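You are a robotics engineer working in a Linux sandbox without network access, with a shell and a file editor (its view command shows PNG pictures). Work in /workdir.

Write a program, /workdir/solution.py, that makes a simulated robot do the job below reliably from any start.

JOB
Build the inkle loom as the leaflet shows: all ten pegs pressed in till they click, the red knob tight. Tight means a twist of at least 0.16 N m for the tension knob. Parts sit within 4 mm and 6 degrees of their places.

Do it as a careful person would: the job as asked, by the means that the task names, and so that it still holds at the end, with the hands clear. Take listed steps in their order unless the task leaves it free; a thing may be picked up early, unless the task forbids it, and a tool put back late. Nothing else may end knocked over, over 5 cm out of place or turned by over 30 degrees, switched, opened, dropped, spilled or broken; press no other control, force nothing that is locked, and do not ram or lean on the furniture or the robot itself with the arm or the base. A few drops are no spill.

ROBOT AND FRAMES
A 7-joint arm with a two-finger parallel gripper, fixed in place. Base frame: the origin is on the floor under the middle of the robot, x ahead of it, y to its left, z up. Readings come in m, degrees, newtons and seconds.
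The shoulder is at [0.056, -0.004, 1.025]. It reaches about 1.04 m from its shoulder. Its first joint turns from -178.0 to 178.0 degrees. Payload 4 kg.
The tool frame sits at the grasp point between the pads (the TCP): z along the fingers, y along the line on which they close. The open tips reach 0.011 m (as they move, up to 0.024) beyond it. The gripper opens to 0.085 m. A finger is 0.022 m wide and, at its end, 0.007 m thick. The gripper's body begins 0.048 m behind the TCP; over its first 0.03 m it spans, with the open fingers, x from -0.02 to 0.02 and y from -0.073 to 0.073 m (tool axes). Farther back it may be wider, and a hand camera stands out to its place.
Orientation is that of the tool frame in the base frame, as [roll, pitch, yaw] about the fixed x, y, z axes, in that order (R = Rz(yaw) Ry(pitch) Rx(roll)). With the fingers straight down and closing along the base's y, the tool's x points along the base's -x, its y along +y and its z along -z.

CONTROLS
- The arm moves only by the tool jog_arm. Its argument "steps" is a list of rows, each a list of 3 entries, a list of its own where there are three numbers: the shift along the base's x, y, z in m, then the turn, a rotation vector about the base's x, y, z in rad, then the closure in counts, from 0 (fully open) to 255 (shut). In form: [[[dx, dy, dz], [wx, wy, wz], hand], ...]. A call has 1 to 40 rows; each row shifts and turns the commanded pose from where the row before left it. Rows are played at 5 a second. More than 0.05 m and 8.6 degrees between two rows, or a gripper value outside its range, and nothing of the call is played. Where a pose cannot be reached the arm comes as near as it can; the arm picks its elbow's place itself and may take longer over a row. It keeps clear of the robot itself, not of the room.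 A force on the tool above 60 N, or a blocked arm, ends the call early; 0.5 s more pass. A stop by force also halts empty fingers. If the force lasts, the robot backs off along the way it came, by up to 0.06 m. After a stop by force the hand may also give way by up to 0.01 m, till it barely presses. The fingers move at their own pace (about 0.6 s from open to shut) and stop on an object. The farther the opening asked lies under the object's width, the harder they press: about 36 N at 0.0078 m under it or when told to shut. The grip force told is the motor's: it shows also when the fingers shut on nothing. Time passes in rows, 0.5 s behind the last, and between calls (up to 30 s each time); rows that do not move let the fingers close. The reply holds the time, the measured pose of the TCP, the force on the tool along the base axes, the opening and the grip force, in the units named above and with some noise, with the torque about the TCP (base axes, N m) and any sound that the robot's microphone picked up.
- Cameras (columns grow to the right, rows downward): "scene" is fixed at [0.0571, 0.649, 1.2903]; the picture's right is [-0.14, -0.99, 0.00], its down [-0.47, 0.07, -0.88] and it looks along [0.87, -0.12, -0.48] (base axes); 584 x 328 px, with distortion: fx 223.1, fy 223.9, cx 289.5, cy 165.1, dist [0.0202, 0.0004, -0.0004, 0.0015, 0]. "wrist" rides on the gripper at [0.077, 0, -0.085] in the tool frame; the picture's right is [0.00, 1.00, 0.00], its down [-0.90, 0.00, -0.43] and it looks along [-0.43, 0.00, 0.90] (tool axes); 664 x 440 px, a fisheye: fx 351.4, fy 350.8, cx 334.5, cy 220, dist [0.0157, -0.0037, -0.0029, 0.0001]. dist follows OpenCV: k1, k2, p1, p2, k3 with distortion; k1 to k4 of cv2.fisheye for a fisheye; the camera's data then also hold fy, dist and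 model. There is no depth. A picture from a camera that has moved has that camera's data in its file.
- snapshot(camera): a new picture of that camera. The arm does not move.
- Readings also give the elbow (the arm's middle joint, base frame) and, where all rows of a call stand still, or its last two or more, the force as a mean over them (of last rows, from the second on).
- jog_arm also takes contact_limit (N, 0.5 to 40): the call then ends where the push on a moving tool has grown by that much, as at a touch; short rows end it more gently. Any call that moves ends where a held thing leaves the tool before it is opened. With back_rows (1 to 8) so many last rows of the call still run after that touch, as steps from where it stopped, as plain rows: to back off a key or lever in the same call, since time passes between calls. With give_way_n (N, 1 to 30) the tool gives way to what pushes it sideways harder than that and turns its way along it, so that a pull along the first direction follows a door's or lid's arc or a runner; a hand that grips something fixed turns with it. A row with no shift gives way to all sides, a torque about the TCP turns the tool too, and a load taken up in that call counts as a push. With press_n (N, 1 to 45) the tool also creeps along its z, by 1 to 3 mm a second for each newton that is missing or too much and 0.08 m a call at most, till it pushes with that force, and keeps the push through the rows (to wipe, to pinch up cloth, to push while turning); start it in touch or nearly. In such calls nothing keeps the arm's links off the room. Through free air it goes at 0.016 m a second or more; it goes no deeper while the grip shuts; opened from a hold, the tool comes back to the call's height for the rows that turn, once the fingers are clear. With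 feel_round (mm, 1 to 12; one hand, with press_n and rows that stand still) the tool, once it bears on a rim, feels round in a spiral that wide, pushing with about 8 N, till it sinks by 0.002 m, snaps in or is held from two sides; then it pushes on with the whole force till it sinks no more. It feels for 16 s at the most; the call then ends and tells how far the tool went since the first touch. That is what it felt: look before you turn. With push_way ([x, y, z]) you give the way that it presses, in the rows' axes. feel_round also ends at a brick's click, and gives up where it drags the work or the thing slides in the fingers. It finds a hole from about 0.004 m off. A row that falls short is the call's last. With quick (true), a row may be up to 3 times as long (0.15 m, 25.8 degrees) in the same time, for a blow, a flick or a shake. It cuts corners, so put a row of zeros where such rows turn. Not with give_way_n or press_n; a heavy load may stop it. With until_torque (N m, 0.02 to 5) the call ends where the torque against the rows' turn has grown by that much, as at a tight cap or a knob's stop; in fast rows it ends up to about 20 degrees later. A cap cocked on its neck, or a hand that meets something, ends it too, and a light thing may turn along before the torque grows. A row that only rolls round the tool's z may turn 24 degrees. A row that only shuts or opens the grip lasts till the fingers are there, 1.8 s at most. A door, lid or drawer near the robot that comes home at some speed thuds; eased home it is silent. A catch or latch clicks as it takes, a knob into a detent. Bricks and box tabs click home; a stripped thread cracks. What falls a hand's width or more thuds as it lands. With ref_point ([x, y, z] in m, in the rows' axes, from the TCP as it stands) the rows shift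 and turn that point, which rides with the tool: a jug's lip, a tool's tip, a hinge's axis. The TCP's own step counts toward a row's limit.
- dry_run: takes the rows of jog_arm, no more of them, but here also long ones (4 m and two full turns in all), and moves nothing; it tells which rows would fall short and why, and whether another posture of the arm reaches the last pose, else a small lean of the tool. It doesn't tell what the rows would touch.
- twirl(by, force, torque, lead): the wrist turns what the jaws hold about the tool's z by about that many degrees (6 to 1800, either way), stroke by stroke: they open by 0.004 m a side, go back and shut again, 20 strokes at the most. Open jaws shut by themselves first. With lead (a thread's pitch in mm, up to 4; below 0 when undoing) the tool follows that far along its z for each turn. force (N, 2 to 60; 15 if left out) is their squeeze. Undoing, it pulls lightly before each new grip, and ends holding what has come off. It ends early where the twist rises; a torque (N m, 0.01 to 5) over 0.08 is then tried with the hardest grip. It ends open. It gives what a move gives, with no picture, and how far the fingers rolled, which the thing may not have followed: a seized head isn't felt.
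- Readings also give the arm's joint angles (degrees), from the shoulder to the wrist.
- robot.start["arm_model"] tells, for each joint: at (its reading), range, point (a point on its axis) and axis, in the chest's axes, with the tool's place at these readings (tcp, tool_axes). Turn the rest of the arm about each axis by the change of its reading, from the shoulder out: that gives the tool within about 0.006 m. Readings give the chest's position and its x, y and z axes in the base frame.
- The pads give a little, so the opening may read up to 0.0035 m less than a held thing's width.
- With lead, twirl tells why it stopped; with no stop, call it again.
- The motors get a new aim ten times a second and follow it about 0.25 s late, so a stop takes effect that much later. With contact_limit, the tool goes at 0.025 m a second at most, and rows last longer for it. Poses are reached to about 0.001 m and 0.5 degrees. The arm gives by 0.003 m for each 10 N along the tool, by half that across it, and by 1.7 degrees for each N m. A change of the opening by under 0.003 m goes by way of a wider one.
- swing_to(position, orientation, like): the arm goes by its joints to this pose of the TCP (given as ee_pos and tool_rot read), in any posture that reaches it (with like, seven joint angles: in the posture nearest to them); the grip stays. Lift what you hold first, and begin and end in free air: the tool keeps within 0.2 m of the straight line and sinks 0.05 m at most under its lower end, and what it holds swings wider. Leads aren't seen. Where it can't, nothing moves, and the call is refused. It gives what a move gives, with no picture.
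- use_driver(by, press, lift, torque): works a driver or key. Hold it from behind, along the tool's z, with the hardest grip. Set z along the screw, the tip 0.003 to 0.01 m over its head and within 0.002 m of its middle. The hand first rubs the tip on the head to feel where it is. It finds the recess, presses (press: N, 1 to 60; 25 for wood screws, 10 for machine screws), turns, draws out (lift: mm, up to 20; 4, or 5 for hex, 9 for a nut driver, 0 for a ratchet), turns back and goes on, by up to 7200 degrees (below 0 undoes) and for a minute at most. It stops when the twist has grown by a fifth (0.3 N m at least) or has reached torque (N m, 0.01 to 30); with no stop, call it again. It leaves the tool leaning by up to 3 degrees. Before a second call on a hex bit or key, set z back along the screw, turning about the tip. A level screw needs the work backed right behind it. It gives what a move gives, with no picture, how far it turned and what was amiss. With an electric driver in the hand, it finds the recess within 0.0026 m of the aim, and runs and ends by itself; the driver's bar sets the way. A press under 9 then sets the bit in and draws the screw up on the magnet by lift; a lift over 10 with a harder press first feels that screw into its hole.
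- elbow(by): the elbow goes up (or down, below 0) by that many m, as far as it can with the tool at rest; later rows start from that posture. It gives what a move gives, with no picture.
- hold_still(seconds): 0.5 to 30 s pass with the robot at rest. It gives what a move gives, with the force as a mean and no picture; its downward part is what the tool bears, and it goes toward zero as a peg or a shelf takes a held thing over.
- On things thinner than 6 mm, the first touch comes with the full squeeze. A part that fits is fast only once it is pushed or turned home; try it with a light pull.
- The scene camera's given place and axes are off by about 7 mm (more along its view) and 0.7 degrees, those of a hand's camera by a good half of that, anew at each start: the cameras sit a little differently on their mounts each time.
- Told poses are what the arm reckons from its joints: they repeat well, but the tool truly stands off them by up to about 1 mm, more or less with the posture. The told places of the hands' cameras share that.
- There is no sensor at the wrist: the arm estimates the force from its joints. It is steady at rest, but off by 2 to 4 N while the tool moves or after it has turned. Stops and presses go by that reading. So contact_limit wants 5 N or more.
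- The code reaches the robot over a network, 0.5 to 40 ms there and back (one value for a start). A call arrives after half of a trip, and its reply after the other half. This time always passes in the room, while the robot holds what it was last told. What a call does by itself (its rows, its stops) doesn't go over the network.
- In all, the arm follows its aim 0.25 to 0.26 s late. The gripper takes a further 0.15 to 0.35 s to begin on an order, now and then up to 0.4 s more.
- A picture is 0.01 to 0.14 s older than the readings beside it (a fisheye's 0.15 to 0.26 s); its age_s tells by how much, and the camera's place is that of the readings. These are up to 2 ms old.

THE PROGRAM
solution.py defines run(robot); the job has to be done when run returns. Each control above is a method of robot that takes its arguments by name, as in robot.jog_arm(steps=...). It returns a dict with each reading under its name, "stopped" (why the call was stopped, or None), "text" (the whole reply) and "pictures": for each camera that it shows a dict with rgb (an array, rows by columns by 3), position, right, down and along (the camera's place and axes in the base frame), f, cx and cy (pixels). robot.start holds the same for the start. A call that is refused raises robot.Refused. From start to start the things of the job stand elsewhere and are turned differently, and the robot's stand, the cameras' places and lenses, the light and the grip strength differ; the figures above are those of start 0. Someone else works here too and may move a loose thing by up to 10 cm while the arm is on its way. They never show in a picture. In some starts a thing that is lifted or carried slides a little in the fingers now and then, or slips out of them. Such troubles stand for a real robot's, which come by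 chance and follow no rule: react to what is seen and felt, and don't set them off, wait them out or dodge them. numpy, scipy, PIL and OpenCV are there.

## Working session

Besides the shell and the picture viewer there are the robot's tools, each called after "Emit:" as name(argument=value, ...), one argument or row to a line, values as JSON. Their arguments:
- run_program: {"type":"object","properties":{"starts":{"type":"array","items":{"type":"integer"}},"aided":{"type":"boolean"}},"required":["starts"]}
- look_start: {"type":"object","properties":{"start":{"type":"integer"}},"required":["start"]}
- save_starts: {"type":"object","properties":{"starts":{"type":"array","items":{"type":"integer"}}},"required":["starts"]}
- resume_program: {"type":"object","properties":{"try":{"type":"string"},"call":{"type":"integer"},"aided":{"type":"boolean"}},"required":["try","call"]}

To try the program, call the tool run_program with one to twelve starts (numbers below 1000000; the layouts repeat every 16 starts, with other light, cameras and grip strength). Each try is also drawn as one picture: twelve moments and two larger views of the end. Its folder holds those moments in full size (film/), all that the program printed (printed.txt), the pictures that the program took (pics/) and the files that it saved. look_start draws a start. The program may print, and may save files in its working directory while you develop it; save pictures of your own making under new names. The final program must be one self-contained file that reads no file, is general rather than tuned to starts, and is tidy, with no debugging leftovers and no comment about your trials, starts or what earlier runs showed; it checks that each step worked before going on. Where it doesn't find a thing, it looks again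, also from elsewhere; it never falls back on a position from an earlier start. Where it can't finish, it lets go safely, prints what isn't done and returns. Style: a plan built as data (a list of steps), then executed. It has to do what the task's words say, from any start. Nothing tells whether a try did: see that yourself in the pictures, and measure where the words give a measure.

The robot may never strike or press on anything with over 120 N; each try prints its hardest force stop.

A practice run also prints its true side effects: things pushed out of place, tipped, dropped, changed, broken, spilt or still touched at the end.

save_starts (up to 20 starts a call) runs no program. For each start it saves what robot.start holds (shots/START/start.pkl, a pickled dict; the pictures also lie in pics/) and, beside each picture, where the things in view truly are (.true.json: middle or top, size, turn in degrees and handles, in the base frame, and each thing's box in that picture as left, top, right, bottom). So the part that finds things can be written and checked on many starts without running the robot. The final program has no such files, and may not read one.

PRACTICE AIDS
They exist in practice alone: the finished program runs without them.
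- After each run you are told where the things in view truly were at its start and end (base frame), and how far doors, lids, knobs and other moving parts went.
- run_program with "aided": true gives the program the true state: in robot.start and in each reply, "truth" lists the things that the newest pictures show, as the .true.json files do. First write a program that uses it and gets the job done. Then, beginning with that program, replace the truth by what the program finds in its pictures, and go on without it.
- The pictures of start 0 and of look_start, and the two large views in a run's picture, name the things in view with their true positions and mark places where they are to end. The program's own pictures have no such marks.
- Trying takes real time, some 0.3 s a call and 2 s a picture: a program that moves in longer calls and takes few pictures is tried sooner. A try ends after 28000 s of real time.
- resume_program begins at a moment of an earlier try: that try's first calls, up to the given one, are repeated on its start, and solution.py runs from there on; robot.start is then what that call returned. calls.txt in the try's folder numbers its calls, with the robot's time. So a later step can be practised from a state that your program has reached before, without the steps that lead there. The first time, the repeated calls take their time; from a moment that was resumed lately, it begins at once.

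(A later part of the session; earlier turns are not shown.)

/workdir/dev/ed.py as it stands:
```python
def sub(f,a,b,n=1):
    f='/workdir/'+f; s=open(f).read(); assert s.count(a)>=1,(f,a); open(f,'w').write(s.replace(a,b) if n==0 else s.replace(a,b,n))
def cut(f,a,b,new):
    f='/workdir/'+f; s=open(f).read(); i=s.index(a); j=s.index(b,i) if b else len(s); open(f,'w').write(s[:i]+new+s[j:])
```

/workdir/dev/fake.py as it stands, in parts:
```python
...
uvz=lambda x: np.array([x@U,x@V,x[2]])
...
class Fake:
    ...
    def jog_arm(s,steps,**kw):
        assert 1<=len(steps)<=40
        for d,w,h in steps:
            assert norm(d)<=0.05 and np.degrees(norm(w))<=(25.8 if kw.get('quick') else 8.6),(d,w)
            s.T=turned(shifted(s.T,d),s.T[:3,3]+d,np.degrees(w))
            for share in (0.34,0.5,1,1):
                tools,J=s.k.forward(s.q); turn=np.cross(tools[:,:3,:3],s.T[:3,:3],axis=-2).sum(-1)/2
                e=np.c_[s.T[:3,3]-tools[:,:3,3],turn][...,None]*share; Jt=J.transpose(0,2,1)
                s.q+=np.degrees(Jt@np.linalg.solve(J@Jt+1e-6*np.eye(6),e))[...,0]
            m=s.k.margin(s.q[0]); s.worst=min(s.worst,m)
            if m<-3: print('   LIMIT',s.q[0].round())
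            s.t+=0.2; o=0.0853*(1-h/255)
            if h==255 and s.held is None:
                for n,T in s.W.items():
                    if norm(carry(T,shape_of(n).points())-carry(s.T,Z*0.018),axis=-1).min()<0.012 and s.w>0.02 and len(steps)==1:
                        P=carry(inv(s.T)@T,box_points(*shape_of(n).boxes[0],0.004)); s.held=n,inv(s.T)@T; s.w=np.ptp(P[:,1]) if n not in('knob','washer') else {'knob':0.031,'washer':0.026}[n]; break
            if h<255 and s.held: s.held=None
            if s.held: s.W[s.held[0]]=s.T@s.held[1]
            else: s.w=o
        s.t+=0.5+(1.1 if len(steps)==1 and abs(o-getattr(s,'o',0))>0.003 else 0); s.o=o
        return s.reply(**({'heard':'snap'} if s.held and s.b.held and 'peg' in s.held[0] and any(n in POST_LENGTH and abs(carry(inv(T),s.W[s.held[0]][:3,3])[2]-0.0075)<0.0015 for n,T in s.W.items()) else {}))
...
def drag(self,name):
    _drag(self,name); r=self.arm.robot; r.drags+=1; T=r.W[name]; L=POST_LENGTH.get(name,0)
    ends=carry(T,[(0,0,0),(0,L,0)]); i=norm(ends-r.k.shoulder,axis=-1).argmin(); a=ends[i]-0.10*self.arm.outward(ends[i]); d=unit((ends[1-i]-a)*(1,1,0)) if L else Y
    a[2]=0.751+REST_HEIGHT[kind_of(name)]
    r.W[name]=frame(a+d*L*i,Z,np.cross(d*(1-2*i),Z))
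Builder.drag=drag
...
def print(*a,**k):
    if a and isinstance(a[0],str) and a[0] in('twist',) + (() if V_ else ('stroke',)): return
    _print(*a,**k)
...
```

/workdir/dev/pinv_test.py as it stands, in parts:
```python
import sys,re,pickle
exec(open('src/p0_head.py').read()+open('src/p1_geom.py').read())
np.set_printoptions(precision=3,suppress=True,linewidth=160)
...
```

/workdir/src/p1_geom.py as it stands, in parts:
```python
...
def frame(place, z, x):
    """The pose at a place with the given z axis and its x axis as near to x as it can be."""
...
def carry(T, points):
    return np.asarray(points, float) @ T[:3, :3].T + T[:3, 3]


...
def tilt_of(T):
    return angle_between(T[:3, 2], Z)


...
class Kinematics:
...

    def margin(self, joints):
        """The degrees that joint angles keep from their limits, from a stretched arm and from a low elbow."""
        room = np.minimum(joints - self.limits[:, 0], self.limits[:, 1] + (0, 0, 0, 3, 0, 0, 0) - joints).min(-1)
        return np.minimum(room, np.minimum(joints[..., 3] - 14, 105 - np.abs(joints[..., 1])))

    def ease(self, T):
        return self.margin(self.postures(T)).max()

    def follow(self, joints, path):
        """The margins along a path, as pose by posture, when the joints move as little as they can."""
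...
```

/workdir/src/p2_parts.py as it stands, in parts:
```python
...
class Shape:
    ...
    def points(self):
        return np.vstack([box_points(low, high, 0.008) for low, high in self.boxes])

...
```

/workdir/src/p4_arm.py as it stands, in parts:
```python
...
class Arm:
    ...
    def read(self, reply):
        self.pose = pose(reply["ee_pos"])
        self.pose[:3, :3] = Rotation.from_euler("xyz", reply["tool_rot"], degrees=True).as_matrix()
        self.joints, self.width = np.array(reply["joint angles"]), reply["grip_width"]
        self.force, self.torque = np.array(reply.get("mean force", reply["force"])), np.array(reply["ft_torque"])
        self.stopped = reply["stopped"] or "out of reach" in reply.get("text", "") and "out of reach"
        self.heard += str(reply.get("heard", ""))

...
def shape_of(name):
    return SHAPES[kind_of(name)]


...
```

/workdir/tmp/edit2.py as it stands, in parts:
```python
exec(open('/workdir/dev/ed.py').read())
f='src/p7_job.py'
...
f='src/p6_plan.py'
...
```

```bash
cd /workdir && python3 - <<'E'
exec(open('dev/ed.py').read())
sub('dev/fake.py',"for n,T in s.W.items():\n                    if norm(carry(T,shape_of(n).points())","for n,T in sorted(s.W.items(),key=lambda i:i[0]!='knob'):\n                    if norm(carry(T,shape_of(n).points())")
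E
cat dev/ed.py; (timeout 550 python3 dev/fake.py 0 1 2 3 4 5 6 7 > tmp/f1.txt 2>&1 & timeout 550 python3 dev/fake.py 8 9 10 11 12 13 14 15 > tmp/f2.txt 2>&1; wait); cat tmp/f1.txt tmp/f2.txt | cut -c1-220
```

```text
def sub(f,a,b,n=1):
    f='/workdir/'+f; s=open(f).read(); assert s.count(a)>=1,(f,a); open(f,'w').write(s.replace(a,b) if n==0 else s.replace(a,b,n))
def cut(f,a,b,new):
    f='/workdir/'+f; s=open(f).read(); i=s.index(a); j=s.index(b,i) if b else len(s); open(f,'w').write(s[:i]+new+s[j:])
0 sim 890 [39, 27, 20, 48, 125, 1, 56, 60, 49, 73, 36, 36, 35, 39, 39, 38, 40, 44, 41, 41, 5] pics 136 swings 2 lays 5 drags 0 margin 9 cpu 40
stand the tall post in its mortise: the tall post cannot be taken the right way round
stand the tall post in its mortise: the tall post cannot be taken the right way round
stand the tall post in its mortise: the tall post cannot be taken the right way round
stand the tall post in its mortise: the tall post cannot be taken the right way round
stand the tall post in its mortise: the tall post cannot be taken the right way round
FAILED 1 stand the tall post in its mortise
1 sim 870 [37, 24, 21, 24, 90, 1, 52, 57, 51] pics 126 swings 1 lays 2 drags 30 margin 13 cpu 132
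   LIMIT [-117.   58. -175.  122.   95.   31. -304.]
   LIMIT [ -38.   -3.  -54.  128.   44.  -12. -207.]
   LIMIT [-208.  -14. -231.  128. -186.  -12.   23.]
   LIMIT [-170.  -14. -203.  116. -162.  -33.   -9.]
   LIMIT [-161.  -17. -201.  110. -158.  -44.  -20.]
   LIMIT [-154.  -22. -201.  103. -156.  -55.  -27.]
   LIMIT [-149.  -27. -200.   95. -155.  -66.  -32.]
   LIMIT [-148.  -31. -200.   92. -154.  -65.  -33.]
   LIMIT [-147.  -36. -199.   88. -153.  -65.  -33.]
   LIMIT [-147.  -40. -199.   84. -152.  -65.  -33.]
   LIMIT [-146.  -44. -198.   80. -151.  -65.  -32.]
   LIMIT [-146.  -42. -199.   78. -152.  -69.  -31.]
   LIMIT [-146.  -41. -199.   76. -153.  -72.  -30.]
   LIMIT [-147.  -39. -200.   73. -153.  -76.  -28.]
2 sim 840 [34, 25, 20, 24, 90, 1, 52, 48, 51, 73, 48, 44, 43, 37, 39, 38, 40, 44, 39, 46, 5] pics 125 swings 3 lays 4 drags 0 margin -129 cpu 39
3 sim 784 [35, 23, 21, 24, 89, 1, 52, 48, 61, 51, 34, 34, 34, 35, 38, 37, 40, 42, 39, 41, 5] pics 121 swings 2 lays 3 drags 0 margin 4 cpu 33
4 sim 772 [37, 24, 21, 27, 89, 1, 61, 32, 50, 51, 34, 36, 34, 37, 38, 37, 40, 37, 41, 41, 5] pics 117 swings 2 lays 2 drags 0 margin 6 cpu 29
5 sim 758 [37, 24, 20, 25, 95, 1, 52, 24, 59, 28, 34, 36, 34, 37, 38, 37, 39, 37, 41, 53, 5] pics 113 swings 2 lays 1 drags 0 margin 9 cpu 26
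stand the tall post in its mortise: the tall post cannot be taken the right way round
stand the tall post in its mortise: the tall post cannot be taken the right way round
stand the tall post in its mortise: the tall post cannot be taken the right way round
stand the tall post in its mortise: the tall post cannot be taken the right way round
stand the tall post in its mortise: the tall post cannot be taken the right way round
FAILED 6 stand the tall post in its mortise
6 sim 875 [34, 22, 20, 24, 125, 1, 56, 48, 27] pics 129 swings 0 lays 1 drags 30 margin 10 cpu 148
7 sim 820 [35, 26, 21, 45, 95, 1, 52, 49, 58, 51, 34, 36, 34, 38, 39, 37, 40, 37, 42, 47, 5] pics 125 swings 3 lays 4 drags 0 margin 7 cpu 35
stand the tall post in its mortise: the tall post cannot be taken the right way round
stand the tall post in its mortise: the tall post cannot be taken the right way round
stand the tall post in its mortise: the tall post cannot be taken the right way round
stand the tall post in its mortise: the tall post cannot be taken the right way round
stand the tall post in its mortise: the tall post cannot be taken the right way round
FAILED 8 stand the tall post in its mortise
8 sim 803 [34, 23, 21, 24, 89, 1, 52, 24, 27] pics 118 swings 0 lays 0 drags 30 margin 10 cpu 124
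9 sim 832 [37, 25, 21, 43, 125, 1, 56, 25, 64, 51, 36, 34, 34, 36, 45, 37, 38, 37, 39, 42, 5] pics 128 swings 2 lays 3 drags 0 margin 11 cpu 32
stand the tall post in its mortise: the tall post cannot be taken the right way round
stand the tall post in its mortise: the tall post cannot be taken the right way round
stand the tall post in its mortise: the tall post cannot be taken the right way round
stand the tall post in its mortise: the tall post cannot be taken the right way round
stand the tall post in its mortise: the tall post cannot be taken the right way round
FAILED 10 stand the tall post in its mortise
10 sim 947 [34, 23, 19, 55, 143, 1, 62, 24, 51] pics 137 swings 2 lays 2 drags 30 margin 6 cpu 161
11 sim 856 [37, 28, 21, 24, 125, 1, 56, 59, 62, 51, 36, 36, 34, 38, 45, 37, 40, 37, 42, 42, 5] pics 128 swings 3 lays 3 drags 0 margin 10 cpu 32
12 sim 828 [37, 36, 21, 23, 120, 1, 56, 47, 35, 54, 37, 36, 34, 38, 45, 37, 40, 37, 42, 46, 5] pics 123 swings 4 lays 2 drags 0 margin 3 cpu 30
13 sim 782 [37, 25, 20, 24, 89, 1, 52, 49, 50, 51, 34, 36, 34, 37, 39, 39, 40, 37, 41, 41, 5] pics 121 swings 0 lays 3 drags 0 margin 9 cpu 30
```

```bash
cd /workdir && diff tmp/src_bak_035/p6_plan.py src/p6_plan.py; diff tmp/src_bak_035/p7_job.py src/p7_job.py | head -150
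```

```text
45,46c45,46
<         return [make_hold((0, 0), heading, tilt, floor - 0.011 * sin(tilt), 0.028, 0.018, 2 * tilt + cost)
<                 for heading in range(0, 360, 10) for tilt in (0, 8, 16) for floor, cost in ((-0.003, 0), (0, 60))]
---
>         return [make_hold((0, 0), heading, tilt, -0.003 - 0.011 * sin(tilt), 0.027, 0.019, 2 * tilt)
>                 for heading in range(0, 360, 10) for tilt in (0, 8, 16)]
95,96c95,99
<     def choose(self, name, T, holds, goals):
<         """The best hold and goal for a part at T, with the tool's path from above the part on; or None."""
---
>     def choose(self, name, T, holds, goals, welcome=lambda goal: True):
>         """The best hold and goal for a part at T, with the tool's path from above the part on; or None.
> 
>         The wrist goes the long way round only if it must.
>         """
104,105c107
<         tries = dict.fromkeys(holds, 0)
<         for hold, goal in sorted(itertools.product(holds, goals), key=cost):
---
>         def within_reach(hold, goal):
107,114c109,115
<             if tries[hold] > 2 or min(map(self.kinematics.ease, tools)) < 7 or not self.fits_in(name, goal.pose, hold):
<                 continue
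<             grasp = T @ hold.tool
<             hover, lifted = backed(grasp, HOVER), shifted(grasp, Z * 0.06)
<             points = np.vstack([hand_points(hold.width), self.load(name, hold.tool)])
<             for route in itertools.islice(self.pilot.routes(lifted, tools[0], points, name), 5):
<                 path = through(hover, grasp, lifted) + route + self.work_path(goal, hold.tool)
<                 if self.kinematics.follow(self.kinematics.postures(hover), path).min(0).max() > 6:
---
>             return min(map(self.kinematics.ease, tools)) > 7 and self.fits_in(name, goal.pose, hold) and welcome(goal)
> 
>         tried = []
>         for hold, goal in sorted(itertools.product(holds, goals), key=cost):
>             if len(tried) < 30 and sum(hold is other for other, _ in tried) < 3 and within_reach(hold, goal):
>                 tried.append((hold, goal))
>                 if path := self.carry_path(name, T, hold, goal, 0):
116,118c117,130
<             tries[hold] += 1
<             if sum(tries.values()) > 30:
<                 break
---
>         for (hold, goal), laps in itertools.product(tried[:10], (1, -1)):
>             if path := self.carry_path(name, T, hold, goal, laps):
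>                 return hold, goal, path
>         return None
> 
>     def carry_path(self, name, T, hold, goal, laps):
>         """A path from above a part at T to its goal that some posture of the arm can follow; or None."""
>         grasp, work = T @ hold.tool, self.work_path(goal, hold.tool)
>         hover, lifted = backed(grasp, HOVER), shifted(grasp, Z * 0.06)
>         points = np.vstack([hand_points(hold.width), self.load(name, hold.tool)])
>         for route in self.pilot.routes(lifted, shifted(goal.pose, goal.lead) @ hold.tool, points, laps, name):
>             path = through(hover, grasp, lifted) + route + work
>             if self.kinematics.follow(self.kinematics.postures(hover), path).min(0).max() > 6:
>                 return path
122c134
<         """Goals on the mat where a part can be laid down and then be taken with a hold."""
---
>         """Goals where a part can be laid down and then be taken with a hold: on the mat, the washer on its plinth."""
123a136,138
>         if name == "washer" and "plinth" in room.fixtures:
>             places = [room.fixtures["plinth"][1] @ pose(turn=Z * spin) for spin in range(0, 360, 10)]
>             return [Goal(T, Z * 0.05) for T in places if self.fits_in(name, T, hold)]
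22a23,26
>     def reach(self, grasp):
>         self.arm.go(backed(grasp, 0.022))
>         self.arm.feel(grasp)
> 
29,32c33,34
<         arm.go(backed(grasp, 0.022))
<         arm.feel(grasp)
<         short = carry(inv(grasp), arm.pose[:3, 3])
<         if norm(short) < 0.003:
---
>         self.reach(grasp)
>         if norm((arm.pose - grasp)[:3, 3]) < 0.003:
39c41,42
<         self.held, self.hold = name, replace(hold, tool=hold.tool @ pose(short * (1, 0, 1)))
---
>         off = carry(inv(grasp), arm.pose[:3, 3]) * (1, 0, 1)
>         self.held, self.hold = name, replace(hold, tool=hold.tool @ pose(off))
98a102
>         usable = functools.cache(lambda place: planner.choose(name, place.pose, fitting, goals))
109c113,114
<             elif not self.lay_out_afresh(name, holds, [min(fitting, key=cost_of), min(holds, key=cost_of)]):
---
>             elif not (self.relay(name, holds, planner.free_places(name, min(fitting, key=cost_of)), usable)
>                       or self.relay(name, holds, planner.free_places(name, min(holds, key=cost_of)))):
113,122c118,124
<     def lay_out_afresh(self, name, holds, next_holds, over=np.eye(4)):
<         """Moves a part to where it can be taken with one of the next holds; tells whether there was a way."""
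<         for hold in next_holds:
<             goals = [replace(goal, pose=goal.pose @ over) for goal in self.planner.free_places(name, hold)]
<             choice = self.planner.choose(name, self.room.loose[name], holds, goals)
<             if choice:
<                 self.pick(name, choice[0], choice[2])
<                 self.lay_down(choice[1])
<                 return True
<         return False
---
>     def relay(self, name, holds, places, *welcome):
>         """Moves a part to one of some places; tells whether there was a way."""
>         choice = self.planner.choose(name, self.room.loose[name], holds, places, *welcome)
>         if choice:
>             self.pick(name, choice[0], choice[2])
>             self.lay_down(choice[1])
>         return bool(choice)
134c136,138
<         elif not self.lay_out_afresh(name, overturned(holds_of(name)), [min(fitting, key=cost_of)], over):
---
>             return
>         places = self.planner.free_places(name, min(fitting, key=cost_of))
>         if not self.relay(name, overturned(holds_of(name)), [replace(at, pose=at.pose @ over) for at in places]):
206a211,263
>     def reach_for_knob(self):
>         """Brings the open fingers round the knob on the stud; gives the hold and how far it can turn either way."""
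>         T = self.room.base @ self.knob_seat()
>         hold, sweep = self.planner.turning_hold(T)
>         turns = [T @ pose(turn=Z * angle) @ hold.tool for angle in np.r_[0:sweep:8, sweep:-sweep - 1:-8]]
>         self.arm.opening, hover = hold.opening, backed(turns[0], HOVER)
>         self.pilot.travel(hover, between(hover, turns[0]) + turns)
>         self.scout.check_seat("knob", self.knob_seat())
>         self.reach(self.room.base @ self.knob_seat() @ hold.tool)
>         return hold, sweep
> 
>     def wind_back(self, hold, angle):
>         """Turns the open hand back to an angle and looks; tells how the knob stands against the turns given it."""
>         room = self.room
>         self.wind(turn_between(room.base @ hold.tool, self.arm.aim)[2] - angle)
>         picture = self.arm.picture()
>         self.scout.check_base(picture)
>         knob = fit(SHAPES["knob"], room.base @ self.knob_seat(), [picture], (0.002, 0.002, 0.0005, 0.1, 0.1, 0.1))
>         self.arm.go(room.base @ self.knob_seat() @ pose(turn=Z * angle) @ hold.tool)
>         return knob_spin(picture, knob.pose) + self.wound
> 
>     def stroke(self, hold, angle):
>         self.arm.grip(0)
>         if abs(self.arm.width - hold.width) > 0.003:
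>             self.release(hold)
>             raise Trouble("the fingers did not get round the knob")
>         self.wind(angle)
>         self.arm.grip(hold.opening)
> 
>     def wind_knob_down(self):
>         """Stops a turn short of the washer."""
>         hold, sweep = self.reach_for_knob()
>         while self.wound < SEATING_TURN - 360:
>             self.wind_back(hold, sweep)
>             self.stroke(hold, min(2 * sweep, SEATING_TURN - 290 - self.wound))
>         self.release(hold)
> 
>     def line_block_up(self):
>         """Till the knob is tight the block can slide and turn; if it has, the fingers shut on its ends to centre it."""
>         with suppress(Trouble):
>             return self.scout.check_seat("block", SEATS["block"], 0.002)
>         T = self.room.base @ SEATS["block"]
>         holds = [hold for hold in holds_of("block") if hold.width > 0.05 and self.planner.fits_in("block", T, hold)]
>         if holds:
>             hold = min(holds, key=lambda hold: hold.cost + norm(turn_between(self.arm.pose, T @ hold.tool)) / 15)
>             self.arm.opening, hover = hold.opening, backed(T @ hold.tool, HOVER)
>             self.pilot.travel(hover, between(hover, T @ hold.tool))
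>             self.scout.check_base(self.arm.picture())
>             self.reach(self.room.base @ SEATS["block"] @ hold.tool)
>             self.arm.grip(0)
>             self.release(hold)
>         self.scout.check_seat("block", SEATS["block"])
> 
208c265
<         """Winds the knob down in long strokes, then in short ones till it no longer follows the hand.
---
>         """Winds the knob home, and on in short strokes till it no longer follows the hand.
212,221c269,270
<         arm, room, lobe = self.arm, self.room, 360 / KNOB_LOBES
<         hold, sweep = self.planner.turning_hold(room.base @ self.knob_seat())
<         arm.opening = hold.opening
<         grasp = room.base @ self.knob_seat() @ hold.tool
<         self.pilot.travel(backed(grasp, HOVER), between(backed(grasp, HOVER), grasp))
<         self.scout.check_seat("knob", self.knob_seat())
<         grasp = room.base @ self.knob_seat() @ hold.tool
<         arm.go(backed(grasp, 0.022))
<         arm.feel(grasp)
<         stalls, spin, most = 0, None, max(self.wound, SEATING_TURN) + 540
---
>         hold, sweep = self.reach_for_knob()
>         stalls, spin, lobe, most = 0, None, 360 / KNOB_LOBES, max(self.wound, SEATING_TURN) + 540
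224,228c273
<             self.wind(turn_between(room.base @ hold.tool, arm.aim)[2] - half)
<             before, picture = room.base, arm.picture()
<             self.scout.check_base(picture)
<             knob = fit(SHAPES["knob"], room.base @ self.knob_seat(), [picture], (0.002, 0.002, 0.0005, 0.1, 0.1, 0.1)).pose
<             spin, spin_before = knob_spin(picture, knob) + self.wound, spin
---
>             base_before, spin_before, spin = self.room.base, spin, self.wind_back(hold, half)
231,232c276,278
<                 stalls = stalls + 2 if turn_between(before, room.base)[2] < -4 else (stalls + 1) * (slip > lobe / 4)
<                 print("stroke", round(self.wound), "slip", round(slip, 1), "stalls", stalls, arm.torque.round(2))
---
>                 dragged = turn_between(base_before, self.room.base)[2] < -4
>                 stalls = stalls + 2 if dragged else (stalls + 1) * (slip > lobe / 4)
>                 print("stroke", round(self.wound), "slip", round(slip, 1), "stalls", stalls, self.arm.torque.round(2))
234,240c280,282
<                 break
<             arm.go(room.base @ self.knob_seat() @ pose(turn=Z * half) @ hold.tool)
<             arm.grip(0)
<             if abs(arm.width - hold.width) > 0.003:
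<                 break
<             self.wind(lobe / 2 if stalls else 2 * half)
<             arm.grip(hold.opening)
---
>                 self.release(hold)
>                 return self.scout.check_seat("knob", SEATS["knob"])
>             self.stroke(hold, lobe / 2 if stalls else 2 * half)
242,245c284
```

```bash
cd /workdir && timeout 100 python3 -u dev/fake.py -v 8 2>&1 | grep -v stroke | head -30
```

```text
   pick block tilt 0 w 0.034 cost 0 len 15 t 40
   pick washer tilt 0 w 0.027 cost 0 len 12 t 62
   pick knob tilt 0 w 0.031 cost 0 len 23 t 82
   pick short post tilt 45 w 0.04 cost 0 len 28 t 247
   pick medium post tilt 45 w 0.04 cost 0 len 23 t 274
   choose tall post False usable 0 cpu 0.0
   free tall post 26 cpu 1.8
   choose tall post False usable 0 cpu 0.1
   free tall post 48 cpu 1.7
   choose tall post False usable 0 cpu 0.1
   choose tall post False usable 0 cpu 0.0
   free tall post 26 cpu 1.9
   choose tall post False usable 0 cpu 0.1
   free tall post 48 cpu 1.8
   choose tall post False usable 0 cpu 0.1
   choose tall post False usable 0 cpu 0.0
   free tall post 26 cpu 1.9
   choose tall post False usable 0 cpu 0.1
   free tall post 48 cpu 1.8
   choose tall post False usable 0 cpu 0.1
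   choose tall post False usable 0 cpu 0.0
   free tall post 26 cpu 1.9
   choose tall post False usable 0 cpu 0.1
   free tall post 48 cpu 1.8
   choose tall post False usable 0 cpu 0.1
   choose tall post False usable 0 cpu 0.0
   free tall post 26 cpu 1.9
   choose tall post False usable 0 cpu 0.1
   free tall post 48 cpu 1.8
   choose tall post False usable 0 cpu 0.1
```

```bash
cd /workdir && python3 - <<'E'
exec(open('dev/ed.py').read())
sub('dev/fake.py',"    r.W[name]=frame(a+d*L*i,Z,np.cross(d*(1-2*i),Z))","    self.room.loose[name]=r.W[name]=frame(a+d*L*i,Z,np.cross(d*(1-2*i),Z))")
E
(timeout 500 python3 dev/fake.py 1 6 8 > tmp/f1.txt 2>&1 & timeout 500 python3 dev/fake.py 10 14 15 > tmp/f2.txt 2>&1; wait); cat tmp/f1.txt tmp/f2.txt | cut -c1-220; timeout 200 python3 -u dev/fake.py -v 2 2>&1 | grep -v stroke | head -50
```

```text
1 sim 844 [37, 24, 21, 24, 90, 1, 52, 57, 51, 79, 44, 36, 34, 38, 38, 46, 48, 37, 41, 41, 5] pics 123 swings 3 lays 3 drags 1 margin 9 cpu 39
6 sim 791 [34, 22, 20, 24, 125, 1, 56, 48, 27, 60, 36, 33, 34, 35, 39, 37, 38, 38, 39, 41, 5] pics 124 swings 0 lays 1 drags 2 margin 10 cpu 31
8 sim 747 [34, 23, 21, 24, 89, 1, 52, 24, 27, 45, 47, 34, 41, 35, 38, 42, 40, 44, 39, 43, 5] pics 111 swings 4 lays 0 drags 1 margin 5 cpu 29
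10 sim 892 [34, 23, 19, 55, 143, 1, 62, 24, 51, 96, 34, 36, 34, 38, 39, 37, 41, 37, 42, 42, 5] pics 138 swings 2 lays 4 drags 1 margin 6 cpu 44
14 sim 889 [37, 24, 22, 24, 120, 1, 56, 57, 27, 106, 54, 36, 35, 39, 39, 37, 40, 44, 41, 46, 5] pics 129 swings 5 lays 3 drags 1 margin 7 cpu 45
15 sim 804 [37, 23, 20, 24, 125, 1, 56, 59, 26, 51, 34, 36, 34, 37, 39, 37, 40, 37, 41, 41, 5] pics 124 swings 1 lays 2 drags 0 margin 10 cpu 27
   pick block tilt 0 w 0.034 cost 0 len 20 t 40
   pick washer tilt 0 w 0.027 cost 0 len 12 t 64
   choose knob True usable 144 cpu 2.1
   pick knob tilt 0 w 0.031 cost 0 len 24 t 85
   choose short post False usable 0 cpu 0.0
   free short post 31 cpu 1.5
   pick short post tilt 0 w 0.04 cost 0 len 17 t 250
   lay [ 0.08  -0.14  -0.027] 180
   pick short post tilt 45 w 0.04 cost 0 len 33 t 273
   choose medium post False usable 0 cpu 0.0
   free medium post 25 cpu 1.7
   pick medium post tilt 0 w 0.04 cost 0 len 17 t 301
   lay [ 0.08  -0.14  -0.027] 180
   pick medium post tilt 45 w 0.04 cost 0 len 33 t 324
   choose tall post False usable 0 cpu 0.0
   free tall post 21 cpu 1.9
   choose tall post False usable 4 cpu 0.2
   free tall post 36 cpu 1.8
   pick tall post tilt 45 w 0.04 cost 36 len 13 t 352
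   lay [ 0.2   -0.1   -0.027] -30
   choose tall post False usable 0 cpu 0.0
   free tall post 21 cpu 1.8
   pick tall post tilt 0 w 0.04 cost 0 len 31 t 372
   lay [ 0.16  -0.1   -0.027] 120
   pick tall post tilt 45 w 0.04 cost 0 len 31 t 398
   LIMIT [-117.   58. -175.  122.   95.   31. -304.]
   LIMIT [ -38.   -3.  -54.  128.   44.  -12. -207.]
   LIMIT [-208.  -14. -231.  128. -186.  -12.   23.]
   LIMIT [-170.  -14. -203.  116. -162.  -33.   -9.]
   LIMIT [-161.  -17. -201.  110. -158.  -44.  -20.]
   LIMIT [-154.  -22. -201.  103. -156.  -55.  -27.]
   LIMIT [-149.  -27. -200.   95. -155.  -66.  -32.]
   LIMIT [-148.  -31. -200.   92. -154.  -65.  -33.]
   LIMIT [-147.  -36. -199.   88. -153.  -65.  -33.]
   LIMIT [-147.  -40. -199.   84. -152.  -65.  -33.]
   LIMIT [-146.  -44. -198.   80. -151.  -65.  -32.]
   LIMIT [-146.  -42. -199.   78. -152.  -69.  -31.]
   LIMIT [-146.  -41. -199.   76. -153.  -72.  -30.]
   LIMIT [-147.  -39. -200.   73. -153.  -76.  -28.]
   swing [-147.  -39. -200.   73. -153.  -76.  -28.] [  24.   15.   -0.   84.  -15.   75. -157.] dev 0.51 sink 0.00
   pick peg 0 tilt 15 w 0.014 cost 0 len 22 t 437
   pick peg 2 tilt 15 w 0.014 cost 0 len 18 t 480
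   pick peg 1 tilt 15 w 0.014 cost 0 len 21 t 514
   pick peg 3 tilt 15 w 0.014 cost 0 len 23 t 559
   pick peg 4 tilt 15 w 0.014 cost 0 len 25 t 595
   pick peg 5 tilt 15 w 0.014 cost 0 len 22 t 634
   pick peg 6 tilt 15 w 0.014 cost 0 len 23 t 671
   pick peg 7 tilt 15 w 0.014 cost 0 len 31 t 712
   swing [  56.   23.   29.   74.  -24.   92. -150.] [ 108.   28.   86.   91.  -34.   73. -155.] dev 0.02 sink 0.02
   pick peg 8 tilt 15 w 0.014 cost 0 len 32 t 757
```

```bash
cd /workdir && cat > tmp/fk.py <<'E'
import sys,traceback
src=open('/workdir/dev/fake.py').read().replace("if m<-3: print('   LIMIT',s.q[0].round())","if m<3 and TR[0]<3: TR[0]+=1; print('   LIMIT',s.q[0].round(),uvz(s.T[:3,3]),[(f.name,f.lineno) for f in traceback.extract_stack()][-9:-1])")
TR=[0]
exec(src)
E
timeout 200 python3 -u tmp/fk.py 2 2>&1 | grep -v stroke | head
```

```text
   LIMIT [-117.   58. -175.  122.   95.   31. -304.] [0.231 0.461 0.944] [('press_peg', 295), ('fetch', 104), ('locate', 181), ('look', 220), ('travel', 174), ('try_route', 166), ('run', 46), ('play', 39)]
   LIMIT [ -38.   -3.  -54.  128.   44.  -12. -207.] [0.208 0.464 0.944] [('press_peg', 295), ('fetch', 104), ('locate', 181), ('look', 220), ('travel', 174), ('try_route', 166), ('run', 46), ('play', 39)]
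   LIMIT [-208.  -14. -231.  128. -186.  -12.   23.] [0.184 0.467 0.944] [('press_peg', 295), ('fetch', 104), ('locate', 181), ('look', 220), ('travel', 174), ('try_route', 166), ('run', 46), ('play', 39)]
2 sim 840 [34, 25, 20, 24, 90, 1, 52, 48, 51, 73, 48, 44, 43, 37, 39, 38, 40, 44, 39, 46, 5] pics 125 swings 3 lays 4 drags 0 margin -129 cpu 40
```

```bash
cd /workdir && cat > tmp/fk.py <<'E'
import sys,traceback
src=open('/workdir/dev/fake.py').read().replace("if m<-3: print('   LIMIT',s.q[0].round())","""s.hist=getattr(s,'hist',[])[-40:]+[(s.q[0].copy(),s.T.copy())]
            if m<3 and TR[0]<1:
                TR[0]+=1; print(s.k.limits)
                H=s.hist[-22:]
                mm=s.k.follow(H[0][0],[T for q,T in H[1:]])[:,0]
                for (q,T),m_ in zip(H[1:],mm): print(q.round(),uvz(T[:3,3]),round(tilt_of(T)),round(m_))
                sys.exit()""")
TR=[0]
exec(src)
E
timeout 200 python3 -u tmp/fk.py 2 2>&1 | grep -v stroke | head -40
```

```text
[[-175.  175.]
 [-126.  126.]
 [-175.  175.]
 [   2.  145.]
 [-175.  175.]
 [-117.  117.]
 [-175.  175.]]
[-39.  35. -60. 124. -75.  -3. -65.] [0.258 0.506 0.942] 135 24
[-29.  33. -47. 118. -77.   4. -65.] [0.272 0.536 0.938] 135 30
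[-19.  33. -36. 113. -72.   9. -72.] [0.286 0.567 0.935] 135 35
[-12.  34. -28. 107. -67.  12. -78.] [0.3   0.597 0.932] 135 41
[-15.  37. -32. 108. -70.   8. -74.] [0.3   0.597 0.919] 135 40
[-16.  38. -34. 108. -71.   7. -72.] [0.3   0.597 0.915] 135 40
[-17.  39. -36. 108. -71.   6. -71.] [0.3   0.597 0.911] 135 40
[-18.  40. -38. 108. -72.   4. -70.] [0.3   0.597 0.907] 135 40
[-19.  41. -40. 108. -72.   3. -69.] [0.3   0.597 0.904] 135 40
[-20.  42. -42. 109. -72.   1. -68.] [0.3   0.597 0.9  ] 135 39
[-22.  44. -44. 109. -71.  -1. -67.] [0.3   0.597 0.896] 135 39
[-23.  45. -46. 109. -70.  -3. -67.] [0.3   0.597 0.892] 135 39
[-23.  46. -48. 109. -70.  -4. -67.] [0.3   0.597 0.888] 135 39
[-24.  48. -49. 109. -68.  -6. -67.] [0.3   0.597 0.885] 135 39
[-24.  48. -49. 109. -68.  -6. -67.] [0.3   0.597 0.885] 135 39
[-24.  40. -44. 112. -72.   2. -67.] [0.3   0.572 0.909] 135 36
[-24.  33. -37. 114. -70.  10. -71.] [0.3   0.547 0.934] 135 34
[-32.  32. -46. 119. -75.   7. -64.] [0.285 0.518 0.938] 135 28
[-41.  32. -56. 125. -81.   3. -57.] [0.27  0.488 0.941] 135 23
[-52.  36. -70. 129. -80.  -5. -56.] [0.255 0.458 0.944] 135 18
[-117.   58. -175.  122.   95.   31. -304.] [0.231 0.461 0.944] 142 -8
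```

```bash
cd /workdir && python3 - <<'E'
exec(open('dev/ed.py').read())
cut('src/p1_geom.py','    def margin(self, joints):','    def ease(self, T):','''    def margin(self, joints):
        """The degrees that joint angles keep from their limits, a stretched arm, a low elbow and a locked wrist."""
        room = np.minimum(joints - self.limits[:, 0], self.limits[:, 1] + (0, 0, 0, 3, 0, 0, 0) - joints).min(-1)
        _, shoulder, _, elbow, forearm, wrist, _ = np.moveaxis(joints, -1, 0)
        return np.min([room, elbow - 14, 105 - np.abs(shoulder), np.hypot(wrist, np.abs(forearm) - 90) - 10], 0)

''')
E
(timeout 560 python3 -u dev/fake.py 0 1 2 3 4 5 6 7 > tmp/f1.txt 2>&1 & timeout 560 python3 -u dev/fake.py 8 9 10 11 12 13 14 15 > tmp/f2.txt 2>&1; wait); cat tmp/f1.txt tmp/f2.txt | cut -c1-220
```

```text
0 sim 881 [39, 27, 20, 48, 125, 1, 56, 62, 49, 72, 36, 36, 34, 37, 39, 37, 40, 38, 41, 41, 5] pics 136 swings 1 lays 5 drags 0 margin 9 cpu 42
1 sim 844 [37, 24, 21, 24, 90, 1, 52, 57, 51, 79, 44, 36, 34, 38, 38, 46, 48, 37, 41, 41, 5] pics 123 swings 3 lays 3 drags 1 margin 9 cpu 39
2 sim 843 [34, 25, 20, 24, 90, 1, 52, 48, 51, 74, 44, 43, 51, 37, 39, 37, 40, 44, 39, 46, 5] pics 125 swings 2 lays 4 drags 0 margin 9 cpu 39
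3 sim 788 [35, 23, 21, 24, 89, 1, 52, 48, 55, 60, 34, 34, 34, 35, 38, 37, 40, 43, 39, 41, 5] pics 121 swings 2 lays 3 drags 0 margin 4 cpu 30
4 sim 773 [37, 24, 21, 27, 89, 1, 61, 33, 50, 51, 34, 36, 34, 37, 38, 37, 40, 37, 41, 41, 5] pics 117 swings 2 lays 2 drags 0 margin 6 cpu 26
5 sim 786 [37, 24, 20, 25, 95, 1, 52, 24, 59, 41, 36, 36, 34, 54, 39, 38, 40, 44, 42, 42, 5] pics 113 swings 3 lays 1 drags 0 margin 9 cpu 25
6 sim 791 [34, 22, 20, 24, 125, 1, 56, 48, 27, 60, 36, 33, 34, 35, 39, 37, 38, 38, 39, 41, 5] pics 124 swings 0 lays 1 drags 2 margin 10 cpu 33
7 sim 820 [35, 26, 21, 45, 95, 1, 52, 49, 58, 51, 34, 36, 34, 38, 39, 37, 40, 37, 42, 47, 5] pics 125 swings 3 lays 4 drags 0 margin 7 cpu 33
8 sim 765 [34, 23, 21, 24, 89, 1, 52, 34, 27, 45, 36, 36, 48, 37, 43, 37, 44, 48, 41, 41, 5] pics 111 swings 4 lays 0 drags 1 margin 7 cpu 31
9 sim 847 [37, 25, 21, 49, 125, 1, 56, 25, 64, 51, 36, 36, 34, 38, 45, 37, 40, 37, 42, 42, 5] pics 128 swings 3 lays 3 drags 0 margin 11 cpu 33
10 sim 901 [34, 23, 19, 55, 143, 1, 62, 24, 51, 97, 36, 36, 34, 38, 45, 37, 41, 37, 42, 42, 5] pics 138 swings 3 lays 4 drags 1 margin 4 cpu 45
11 sim 839 [37, 28, 21, 24, 125, 1, 56, 60, 52, 51, 36, 36, 34, 38, 39, 37, 40, 37, 42, 42, 5] pics 128 swings 1 lays 3 drags 0 margin 9 cpu 28
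12 sim 833 [37, 36, 21, 23, 120, 1, 56, 53, 35, 54, 37, 36, 34, 38, 45, 37, 40, 37, 42, 46, 5] pics 123 swings 5 lays 2 drags 0 margin 3 cpu 30
13 sim 790 [37, 25, 20, 24, 89, 1, 52, 60, 50, 51, 34, 36, 34, 37, 38, 37, 40, 37, 41, 41, 5] pics 121 swings 1 lays 3 drags 0 margin 8 cpu 29
14 sim 859 [37, 24, 22, 24, 120, 1, 56, 57, 27, 108, 34, 35, 34, 37, 38, 37, 39, 37, 41, 46, 5] pics 129 swings 4 lays 3 drags 1 margin 7 cpu 41
15 sim 806 [37, 23, 20, 24, 125, 1, 56, 61, 28, 51, 34, 36, 34, 37, 38, 37, 39, 37, 41, 41, 5] pics 124 swings 1 lays 2 drags 0 margin 10 cpu 25
```

```bash
cd /workdir && cp -r src tmp/src_bak_040 && cat dev/build.py && cat dev/harness.py 2>/dev/null; ls dev; python3 dev/build.py dev && wc -l solution.py; df -h /workdir | tail -1
```

```text
"""build.py final | build.py dev [resume=state.pkl] [steps='lambda P,i: P[i:]'] [extra=file]"""
import sys,glob
src=''.join(open(f).read() for f in sorted(glob.glob('/workdir/src/p*.py')))
o=dict(a.split('=',1) for a in sys.argv[2:])
if sys.argv[1]=='dev':
    src+=open('/workdir/dev/harness.py').read()
    src+='RESUME = %r\nSTEPS = lambda P, i: %s\n'%(o.get('resume') and '/workdir/runs/'+o['resume'],o.get('steps','P[i:]'))
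    if 'extra' in o: src+=open(o['extra']).read()
compile(src,'solution.py','exec'); open('/workdir/solution.py','w').write(src); print(len(src.split('\n')),'lines')


# ======================= development harness (not part of the final program)
import sys, pickle, time, traceback, inspect
sys.stdout = open('log.txt', 'w', buffering=1)
np.set_printoptions(precision=1, suppress=True, linewidth=220)
_U = np.array([1, -1, 0]) / 2 ** .5; _V = np.array([1, 1, 0]) / 2 ** .5
uvz = lambda x: np.array([x @ _U, x @ _V, x[2]])
D = dict(calls=0, pics=0, truth=[], trace=[], t=0, seen={})
_TN = {'block': 'tension block', 'washer': 'brass washer', 'knob': 'tension knob', 'peg': 'warp peg', 'base': 'loom base'}
_MID = {'block': (0, -0.030, 0), 'peg': (0, -0.0295, 0), 'base': (0, 0, 0), 'mat': (0, 0, 0), 'hole': (0, 0, 0)}
class Logged:
    def __init__(s, robot): s.r = robot; s.start = robot.start; s.Refused = robot.Refused
    def __getattr__(s, name):
        def call(**kw):
            t0 = D['t']
            try: r = getattr(s.r, name)(**kw)
            except s.Refused as e:
                D['calls'] += 1; print('    REFUSED', name, e); raise
            D['calls'] += 1; D['t'] = r.get('time', t0); D['now'] = r.get('truth', [])
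            if name == 'snapshot':
                D['pics'] += 1; D['truth'] = r.get('truth', [])
            else:
                opts = {k: v for k, v in kw.items() if k not in ('steps', 'position', 'orientation')}
                who = [f.function for f in inspect.stack(0)[1:7] if f.function not in ('play', 'run', 'go', 'call', '<lambda>')][:2]
                if who[0] != 'picture' or r['stopped']:
                    print('    c%d t%.1f %s %s n%d' % (D['calls'], D['t'], name if name != 'jog_arm' else '', '<'.join(who), len(kw.get('steps', []))), opts or '', uvz(np.array(r['ee_pos'])) * 1000, 'F', uvz(np.array(r.get('mean force', r['force']))), 'w%.1f' % (r['grip_width'] * 1000), 'q', np.round(r['joint angles']).astype(int), r.get('heard', ''), (r['stopped'] or '')[:90], 'SHORT ' + r['text'].split('out of reach')[1][:200] if 'out of reach' in r['text'] else '')
            return r
        return call
_picture = Arm.picture
def picture(self):
    before = self.aim; p = _picture(self); print('    pic', D['pics'], 'off', uvz(self.pose[:3, 3] - before[:3, 3]) * 1000, '%.2f' % norm(turn_between(before, self.pose))); p.id = D['pics']; p.truth = D['truth']
    D['trace'].append(('pic', p.id, p.tool, p.width, p.truth)); return p
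Arm.picture = picture
def _err(kind, T, truth):
    c = carry(T, _MID[kind] if kind in _MID else middle_of(kind))
    ts = [t for t in truth if t['name'] == _TN.get(kind, kind)]
    if not ts: return ''
    t = min(ts, key=lambda t: norm(c - t['centre']))
    return 'err %s yaw %.1f/%.0f tilt %.1f/%.0f' % (uvz(c - t['centre']) * 1000, np.degrees(np.arctan2(T[1, 0], T[0, 0])), t['yaw'], tilt_of(T), t['tilt'])
_KIND = {id(v): k for k, v in SHAPES.items()}
_fit = fit
def fit(shape, start, pictures, slack, reaches=(8, 4, 2, 1), others=(), about=np.eye(4), calibrate=False):
    before = pictures[0].camera.correction.copy()
    f = _fit(shape, start, pictures, slack, reaches, others, about, calibrate)
    who = sys._getframe(1).f_code.co_name; kind = _KIND[id(shape)]
    D['trace'].append(('fit', who, kind, start, [p.id for p in pictures], slack, reaches, [(_KIND[id(s)], T) for s, T in others], about, calibrate, before, f.pose, f.support))
    if who not in ('<genexpr>', '<listcomp>', 'best_fit'):
        m = inv(start) @ f.pose
        print('  fit#%d' % (len(D['trace']) - 1), who, kind, [p.id for p in pictures], 'sup %.2f n%d' % (f.support, f.count), 'moved', uvz(carry(f.pose, about[:3, 3]) - carry(start, about[:3, 3])) * 1000, turn_between(np.eye(4), m), _err(kind, f.pose, pictures[-1].truth) if kind != 'base' else 'at %s yaw %.2f' % (uvz(f.pose[:3, 3]) * 1000, np.degrees(np.arctan2(f.pose[1, 0], f.pose[0, 0]))))
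    if calibrate: print('  correction', pictures[0].camera.correction[:3, 3] * 1000, turn_between(np.eye(4), pictures[0].camera.correction) * 10)
    return f
_recognise = Scout.recognise
def recognise(self, name, pictures, around, span, count=1, anyhow=False):
    t0 = time.process_time(); found = _recognise(self, name, pictures, around, span, count, anyhow); kind = kind_of(name); others = self.room.things(name)
    D['trace'].append(('recognise', kind, [p.id for p in pictures], around, span, [(_KIND[id(s)], T) for s, T in others], count, self.room.mat, pictures[0].camera.correction, found))
    print('  recognise#%d' % (len(D['trace']) - 1), kind, [p.id for p in pictures], len(found), 'of', count, 'cpu %.1f' % (time.process_time() - t0))
    for T in found:
        sup = [e[-1] for e in D['trace'] if e[0] == 'fit' and e[-2] is T]
        print('      ', carry(inv(self.room.base) @ T, middle_of(kind)) * 1000, 'sup %.2f' % sup[0] if sup else '', _err(kind, T, [t for p in pictures for t in p.truth]))
    return found
Scout.recognise = recognise
_pick = Builder.pick
def pick(self, name, hold, path):
    print('  pick', name, 'tilt', round(180 - tilt_of(hold.tool)), 'w', hold.width, 'cost', round(hold.cost)); _pick(self, name, hold, path)
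Builder.pick = pick
_trim = Arm.trim
def trim(self, *a):
    _trim(self, *a)
    if sys._getframe(1).f_code.co_name != 'twist_in' or not D['now']: return
    b = D['builder']; c = carry(b.in_hand()[1], (0, -0.0295, 0)); pegs = [t for t in D['now'] if t['name'] == 'warp peg']; posts = [t for t in D['now'] if t['name'].endswith('post')]
    if not pegs or not posts: return
    me = min(pegs, key=lambda t: norm(c - t['centre'])); post = min(posts, key=lambda t: abs((c - t['centre']) @ _U))
    L = carry(inv(b.room.base), [t['centre'] for t in pegs if t is not me] + [np.zeros(3)]) * 1000; m = carry(inv(b.room.base), me['centre']) * 1000
    P = L[(np.abs(L[:, 0] - m[0]) < 20) & (L[:, 2] > 10)]; P = P[np.argsort(-P[:, 2])]; p = carry(inv(b.room.base), post['centre']) * 1000; lean = 90 - post['tilt']
    if len(P) > 1: slope, hole = np.polyfit(np.round((m[2] - P[:, 2]) / 40), P, 1); lean = np.degrees(-slope[1] / 40)
    else: hole = p + (0, -37 + (m[2] - p[2]) * sin(lean), m[2] - p[2])
    print('    rel left', hole - m, 'lean %.1f' % lean, 'tilt', me['tilt'], 'post', p, 'bel', carry(inv(b.room.base), c) * 1000 - m)
Arm.trim = trim
def _save(b):
    for k, (s, T) in b.room.fixtures.items(): pass
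    return dict(base=b.room.base, mat=b.room.mat, loose=dict(b.room.loose), fitted=dict(b.room.fitted), fixtures={k: (s.boxes, T) for k, (s, T) in b.room.fixtures.items()}, correction=b.arm.camera.correction, green=b.arm.camera.green, surveys=b.scout.surveys, opening=b.arm.opening, held=b.held, aim=b.arm.aim, wound=b.wound, hold=b.hold and vars(b.hold))
def _load(b, s):
    b.room.base, b.room.mat, b.room.loose, b.room.fitted = s['base'], s['mat'], s['loose'], s['fitted']
    for k, (boxes, T) in s['fixtures'].items():
        sh = Shape(1); sh.boxes = boxes; b.room.fixtures[k] = sh, T
    b.arm.camera.correction, b.arm.camera.green, b.scout.surveys, b.arm.opening, b.held = s['correction'], s['green'], s['surveys'], s['opening'], s['held']
    b.wound = s.get('wound', 0)
    b.hold = s['hold'] and Hold(**s['hold'])
    if b.held: b.pilot.load = b.planner.load(b.held, b.hold.tool)
_attempt = attempt
def attempt(builder, step, refusal):
    D['builder'] = builder; D['step'] = FULL_PLAN.index(step) if step in FULL_PLAN else -1
    pickle.dump(dict(_save(builder), step=FULL_PLAN.index(step) if step in FULL_PLAN else -1, start=D['start']), open('state_%d.pkl' % D['calls'], 'wb'))
    print('STEP', FULL_PLAN.index(step) if step in FULL_PLAN else -1, step.words, 'call', D['calls'], 't', D['t'], 'cpu %.0f' % time.process_time())
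    return _attempt(builder, step, refusal)
_tinit = Trouble.__init__
def _trouble(self, *a):
    _tinit(self, *a); print('TROUBLE', 'c%d' % D['calls'], 'p%d' % D['pics'], *a)
Trouble.__init__ = _trouble
FULL_PLAN = list(PLAN)
def mark(b, step=-1):
    pickle.dump(dict(_save(b), step=step, start=D['start']), open('state_%d.pkl' % D['calls'], 'wb')); print('MARK call', D['calls'])
_run = run
def run(robot):
    global PLAN
    r = Logged(robot); D['start'] = robot.start
    if RESUME:
        st = pickle.load(open(RESUME, 'rb')); D['start'] = st['start']; D['calls'] = int(RESUME.split('_')[-1][:-4])
        r.start = st['start']; _init = Builder.__init__
        def init(self, rb):
            _init(self, rb); _load(self, st); self.arm.aim = st.get('aim', self.arm.aim); self.arm.play(still=1); self.arm.aim = st.get('aim', self.arm.pose)
        Builder.__init__ = init
    PLAN = STEPS(FULL_PLAN, st['step'] if RESUME else 0)
    try: _run(r)
    except Exception: traceback.print_exc(file=sys.stdout)
    finally:
        print('END t', D['t'], 'calls', D['calls'], 'pics', D['pics'], 'cpu %.0f' % time.process_time())
        pickle.dump(D['trace'], open('trace.pkl', 'wb'))
        if 'builder' in D: mark(D['builder'], D['step'] + 1)
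        L = open('log.txt').read().split('\n')
        sys.stdout = sys.__stdout__
        print('\n'.join(l[:170] for l in L if l.startswith(('TROUBLE', 'END', 'Not done', 'The loom', 'Traceback')) or 'Error' in l or 'REFUSED' in l))
build.py
data.py
ed.py
explore_head.py
fake.py
geo.py
harness.py
kin_test.py
mech_head.py
mech_post.py
mont.py
pinv_test.py
replay.py
restate.py
survey.py
vis.py
1793 lines
1792 solution.py
/dev/vda        252G  3.7G   78G   5% /
```

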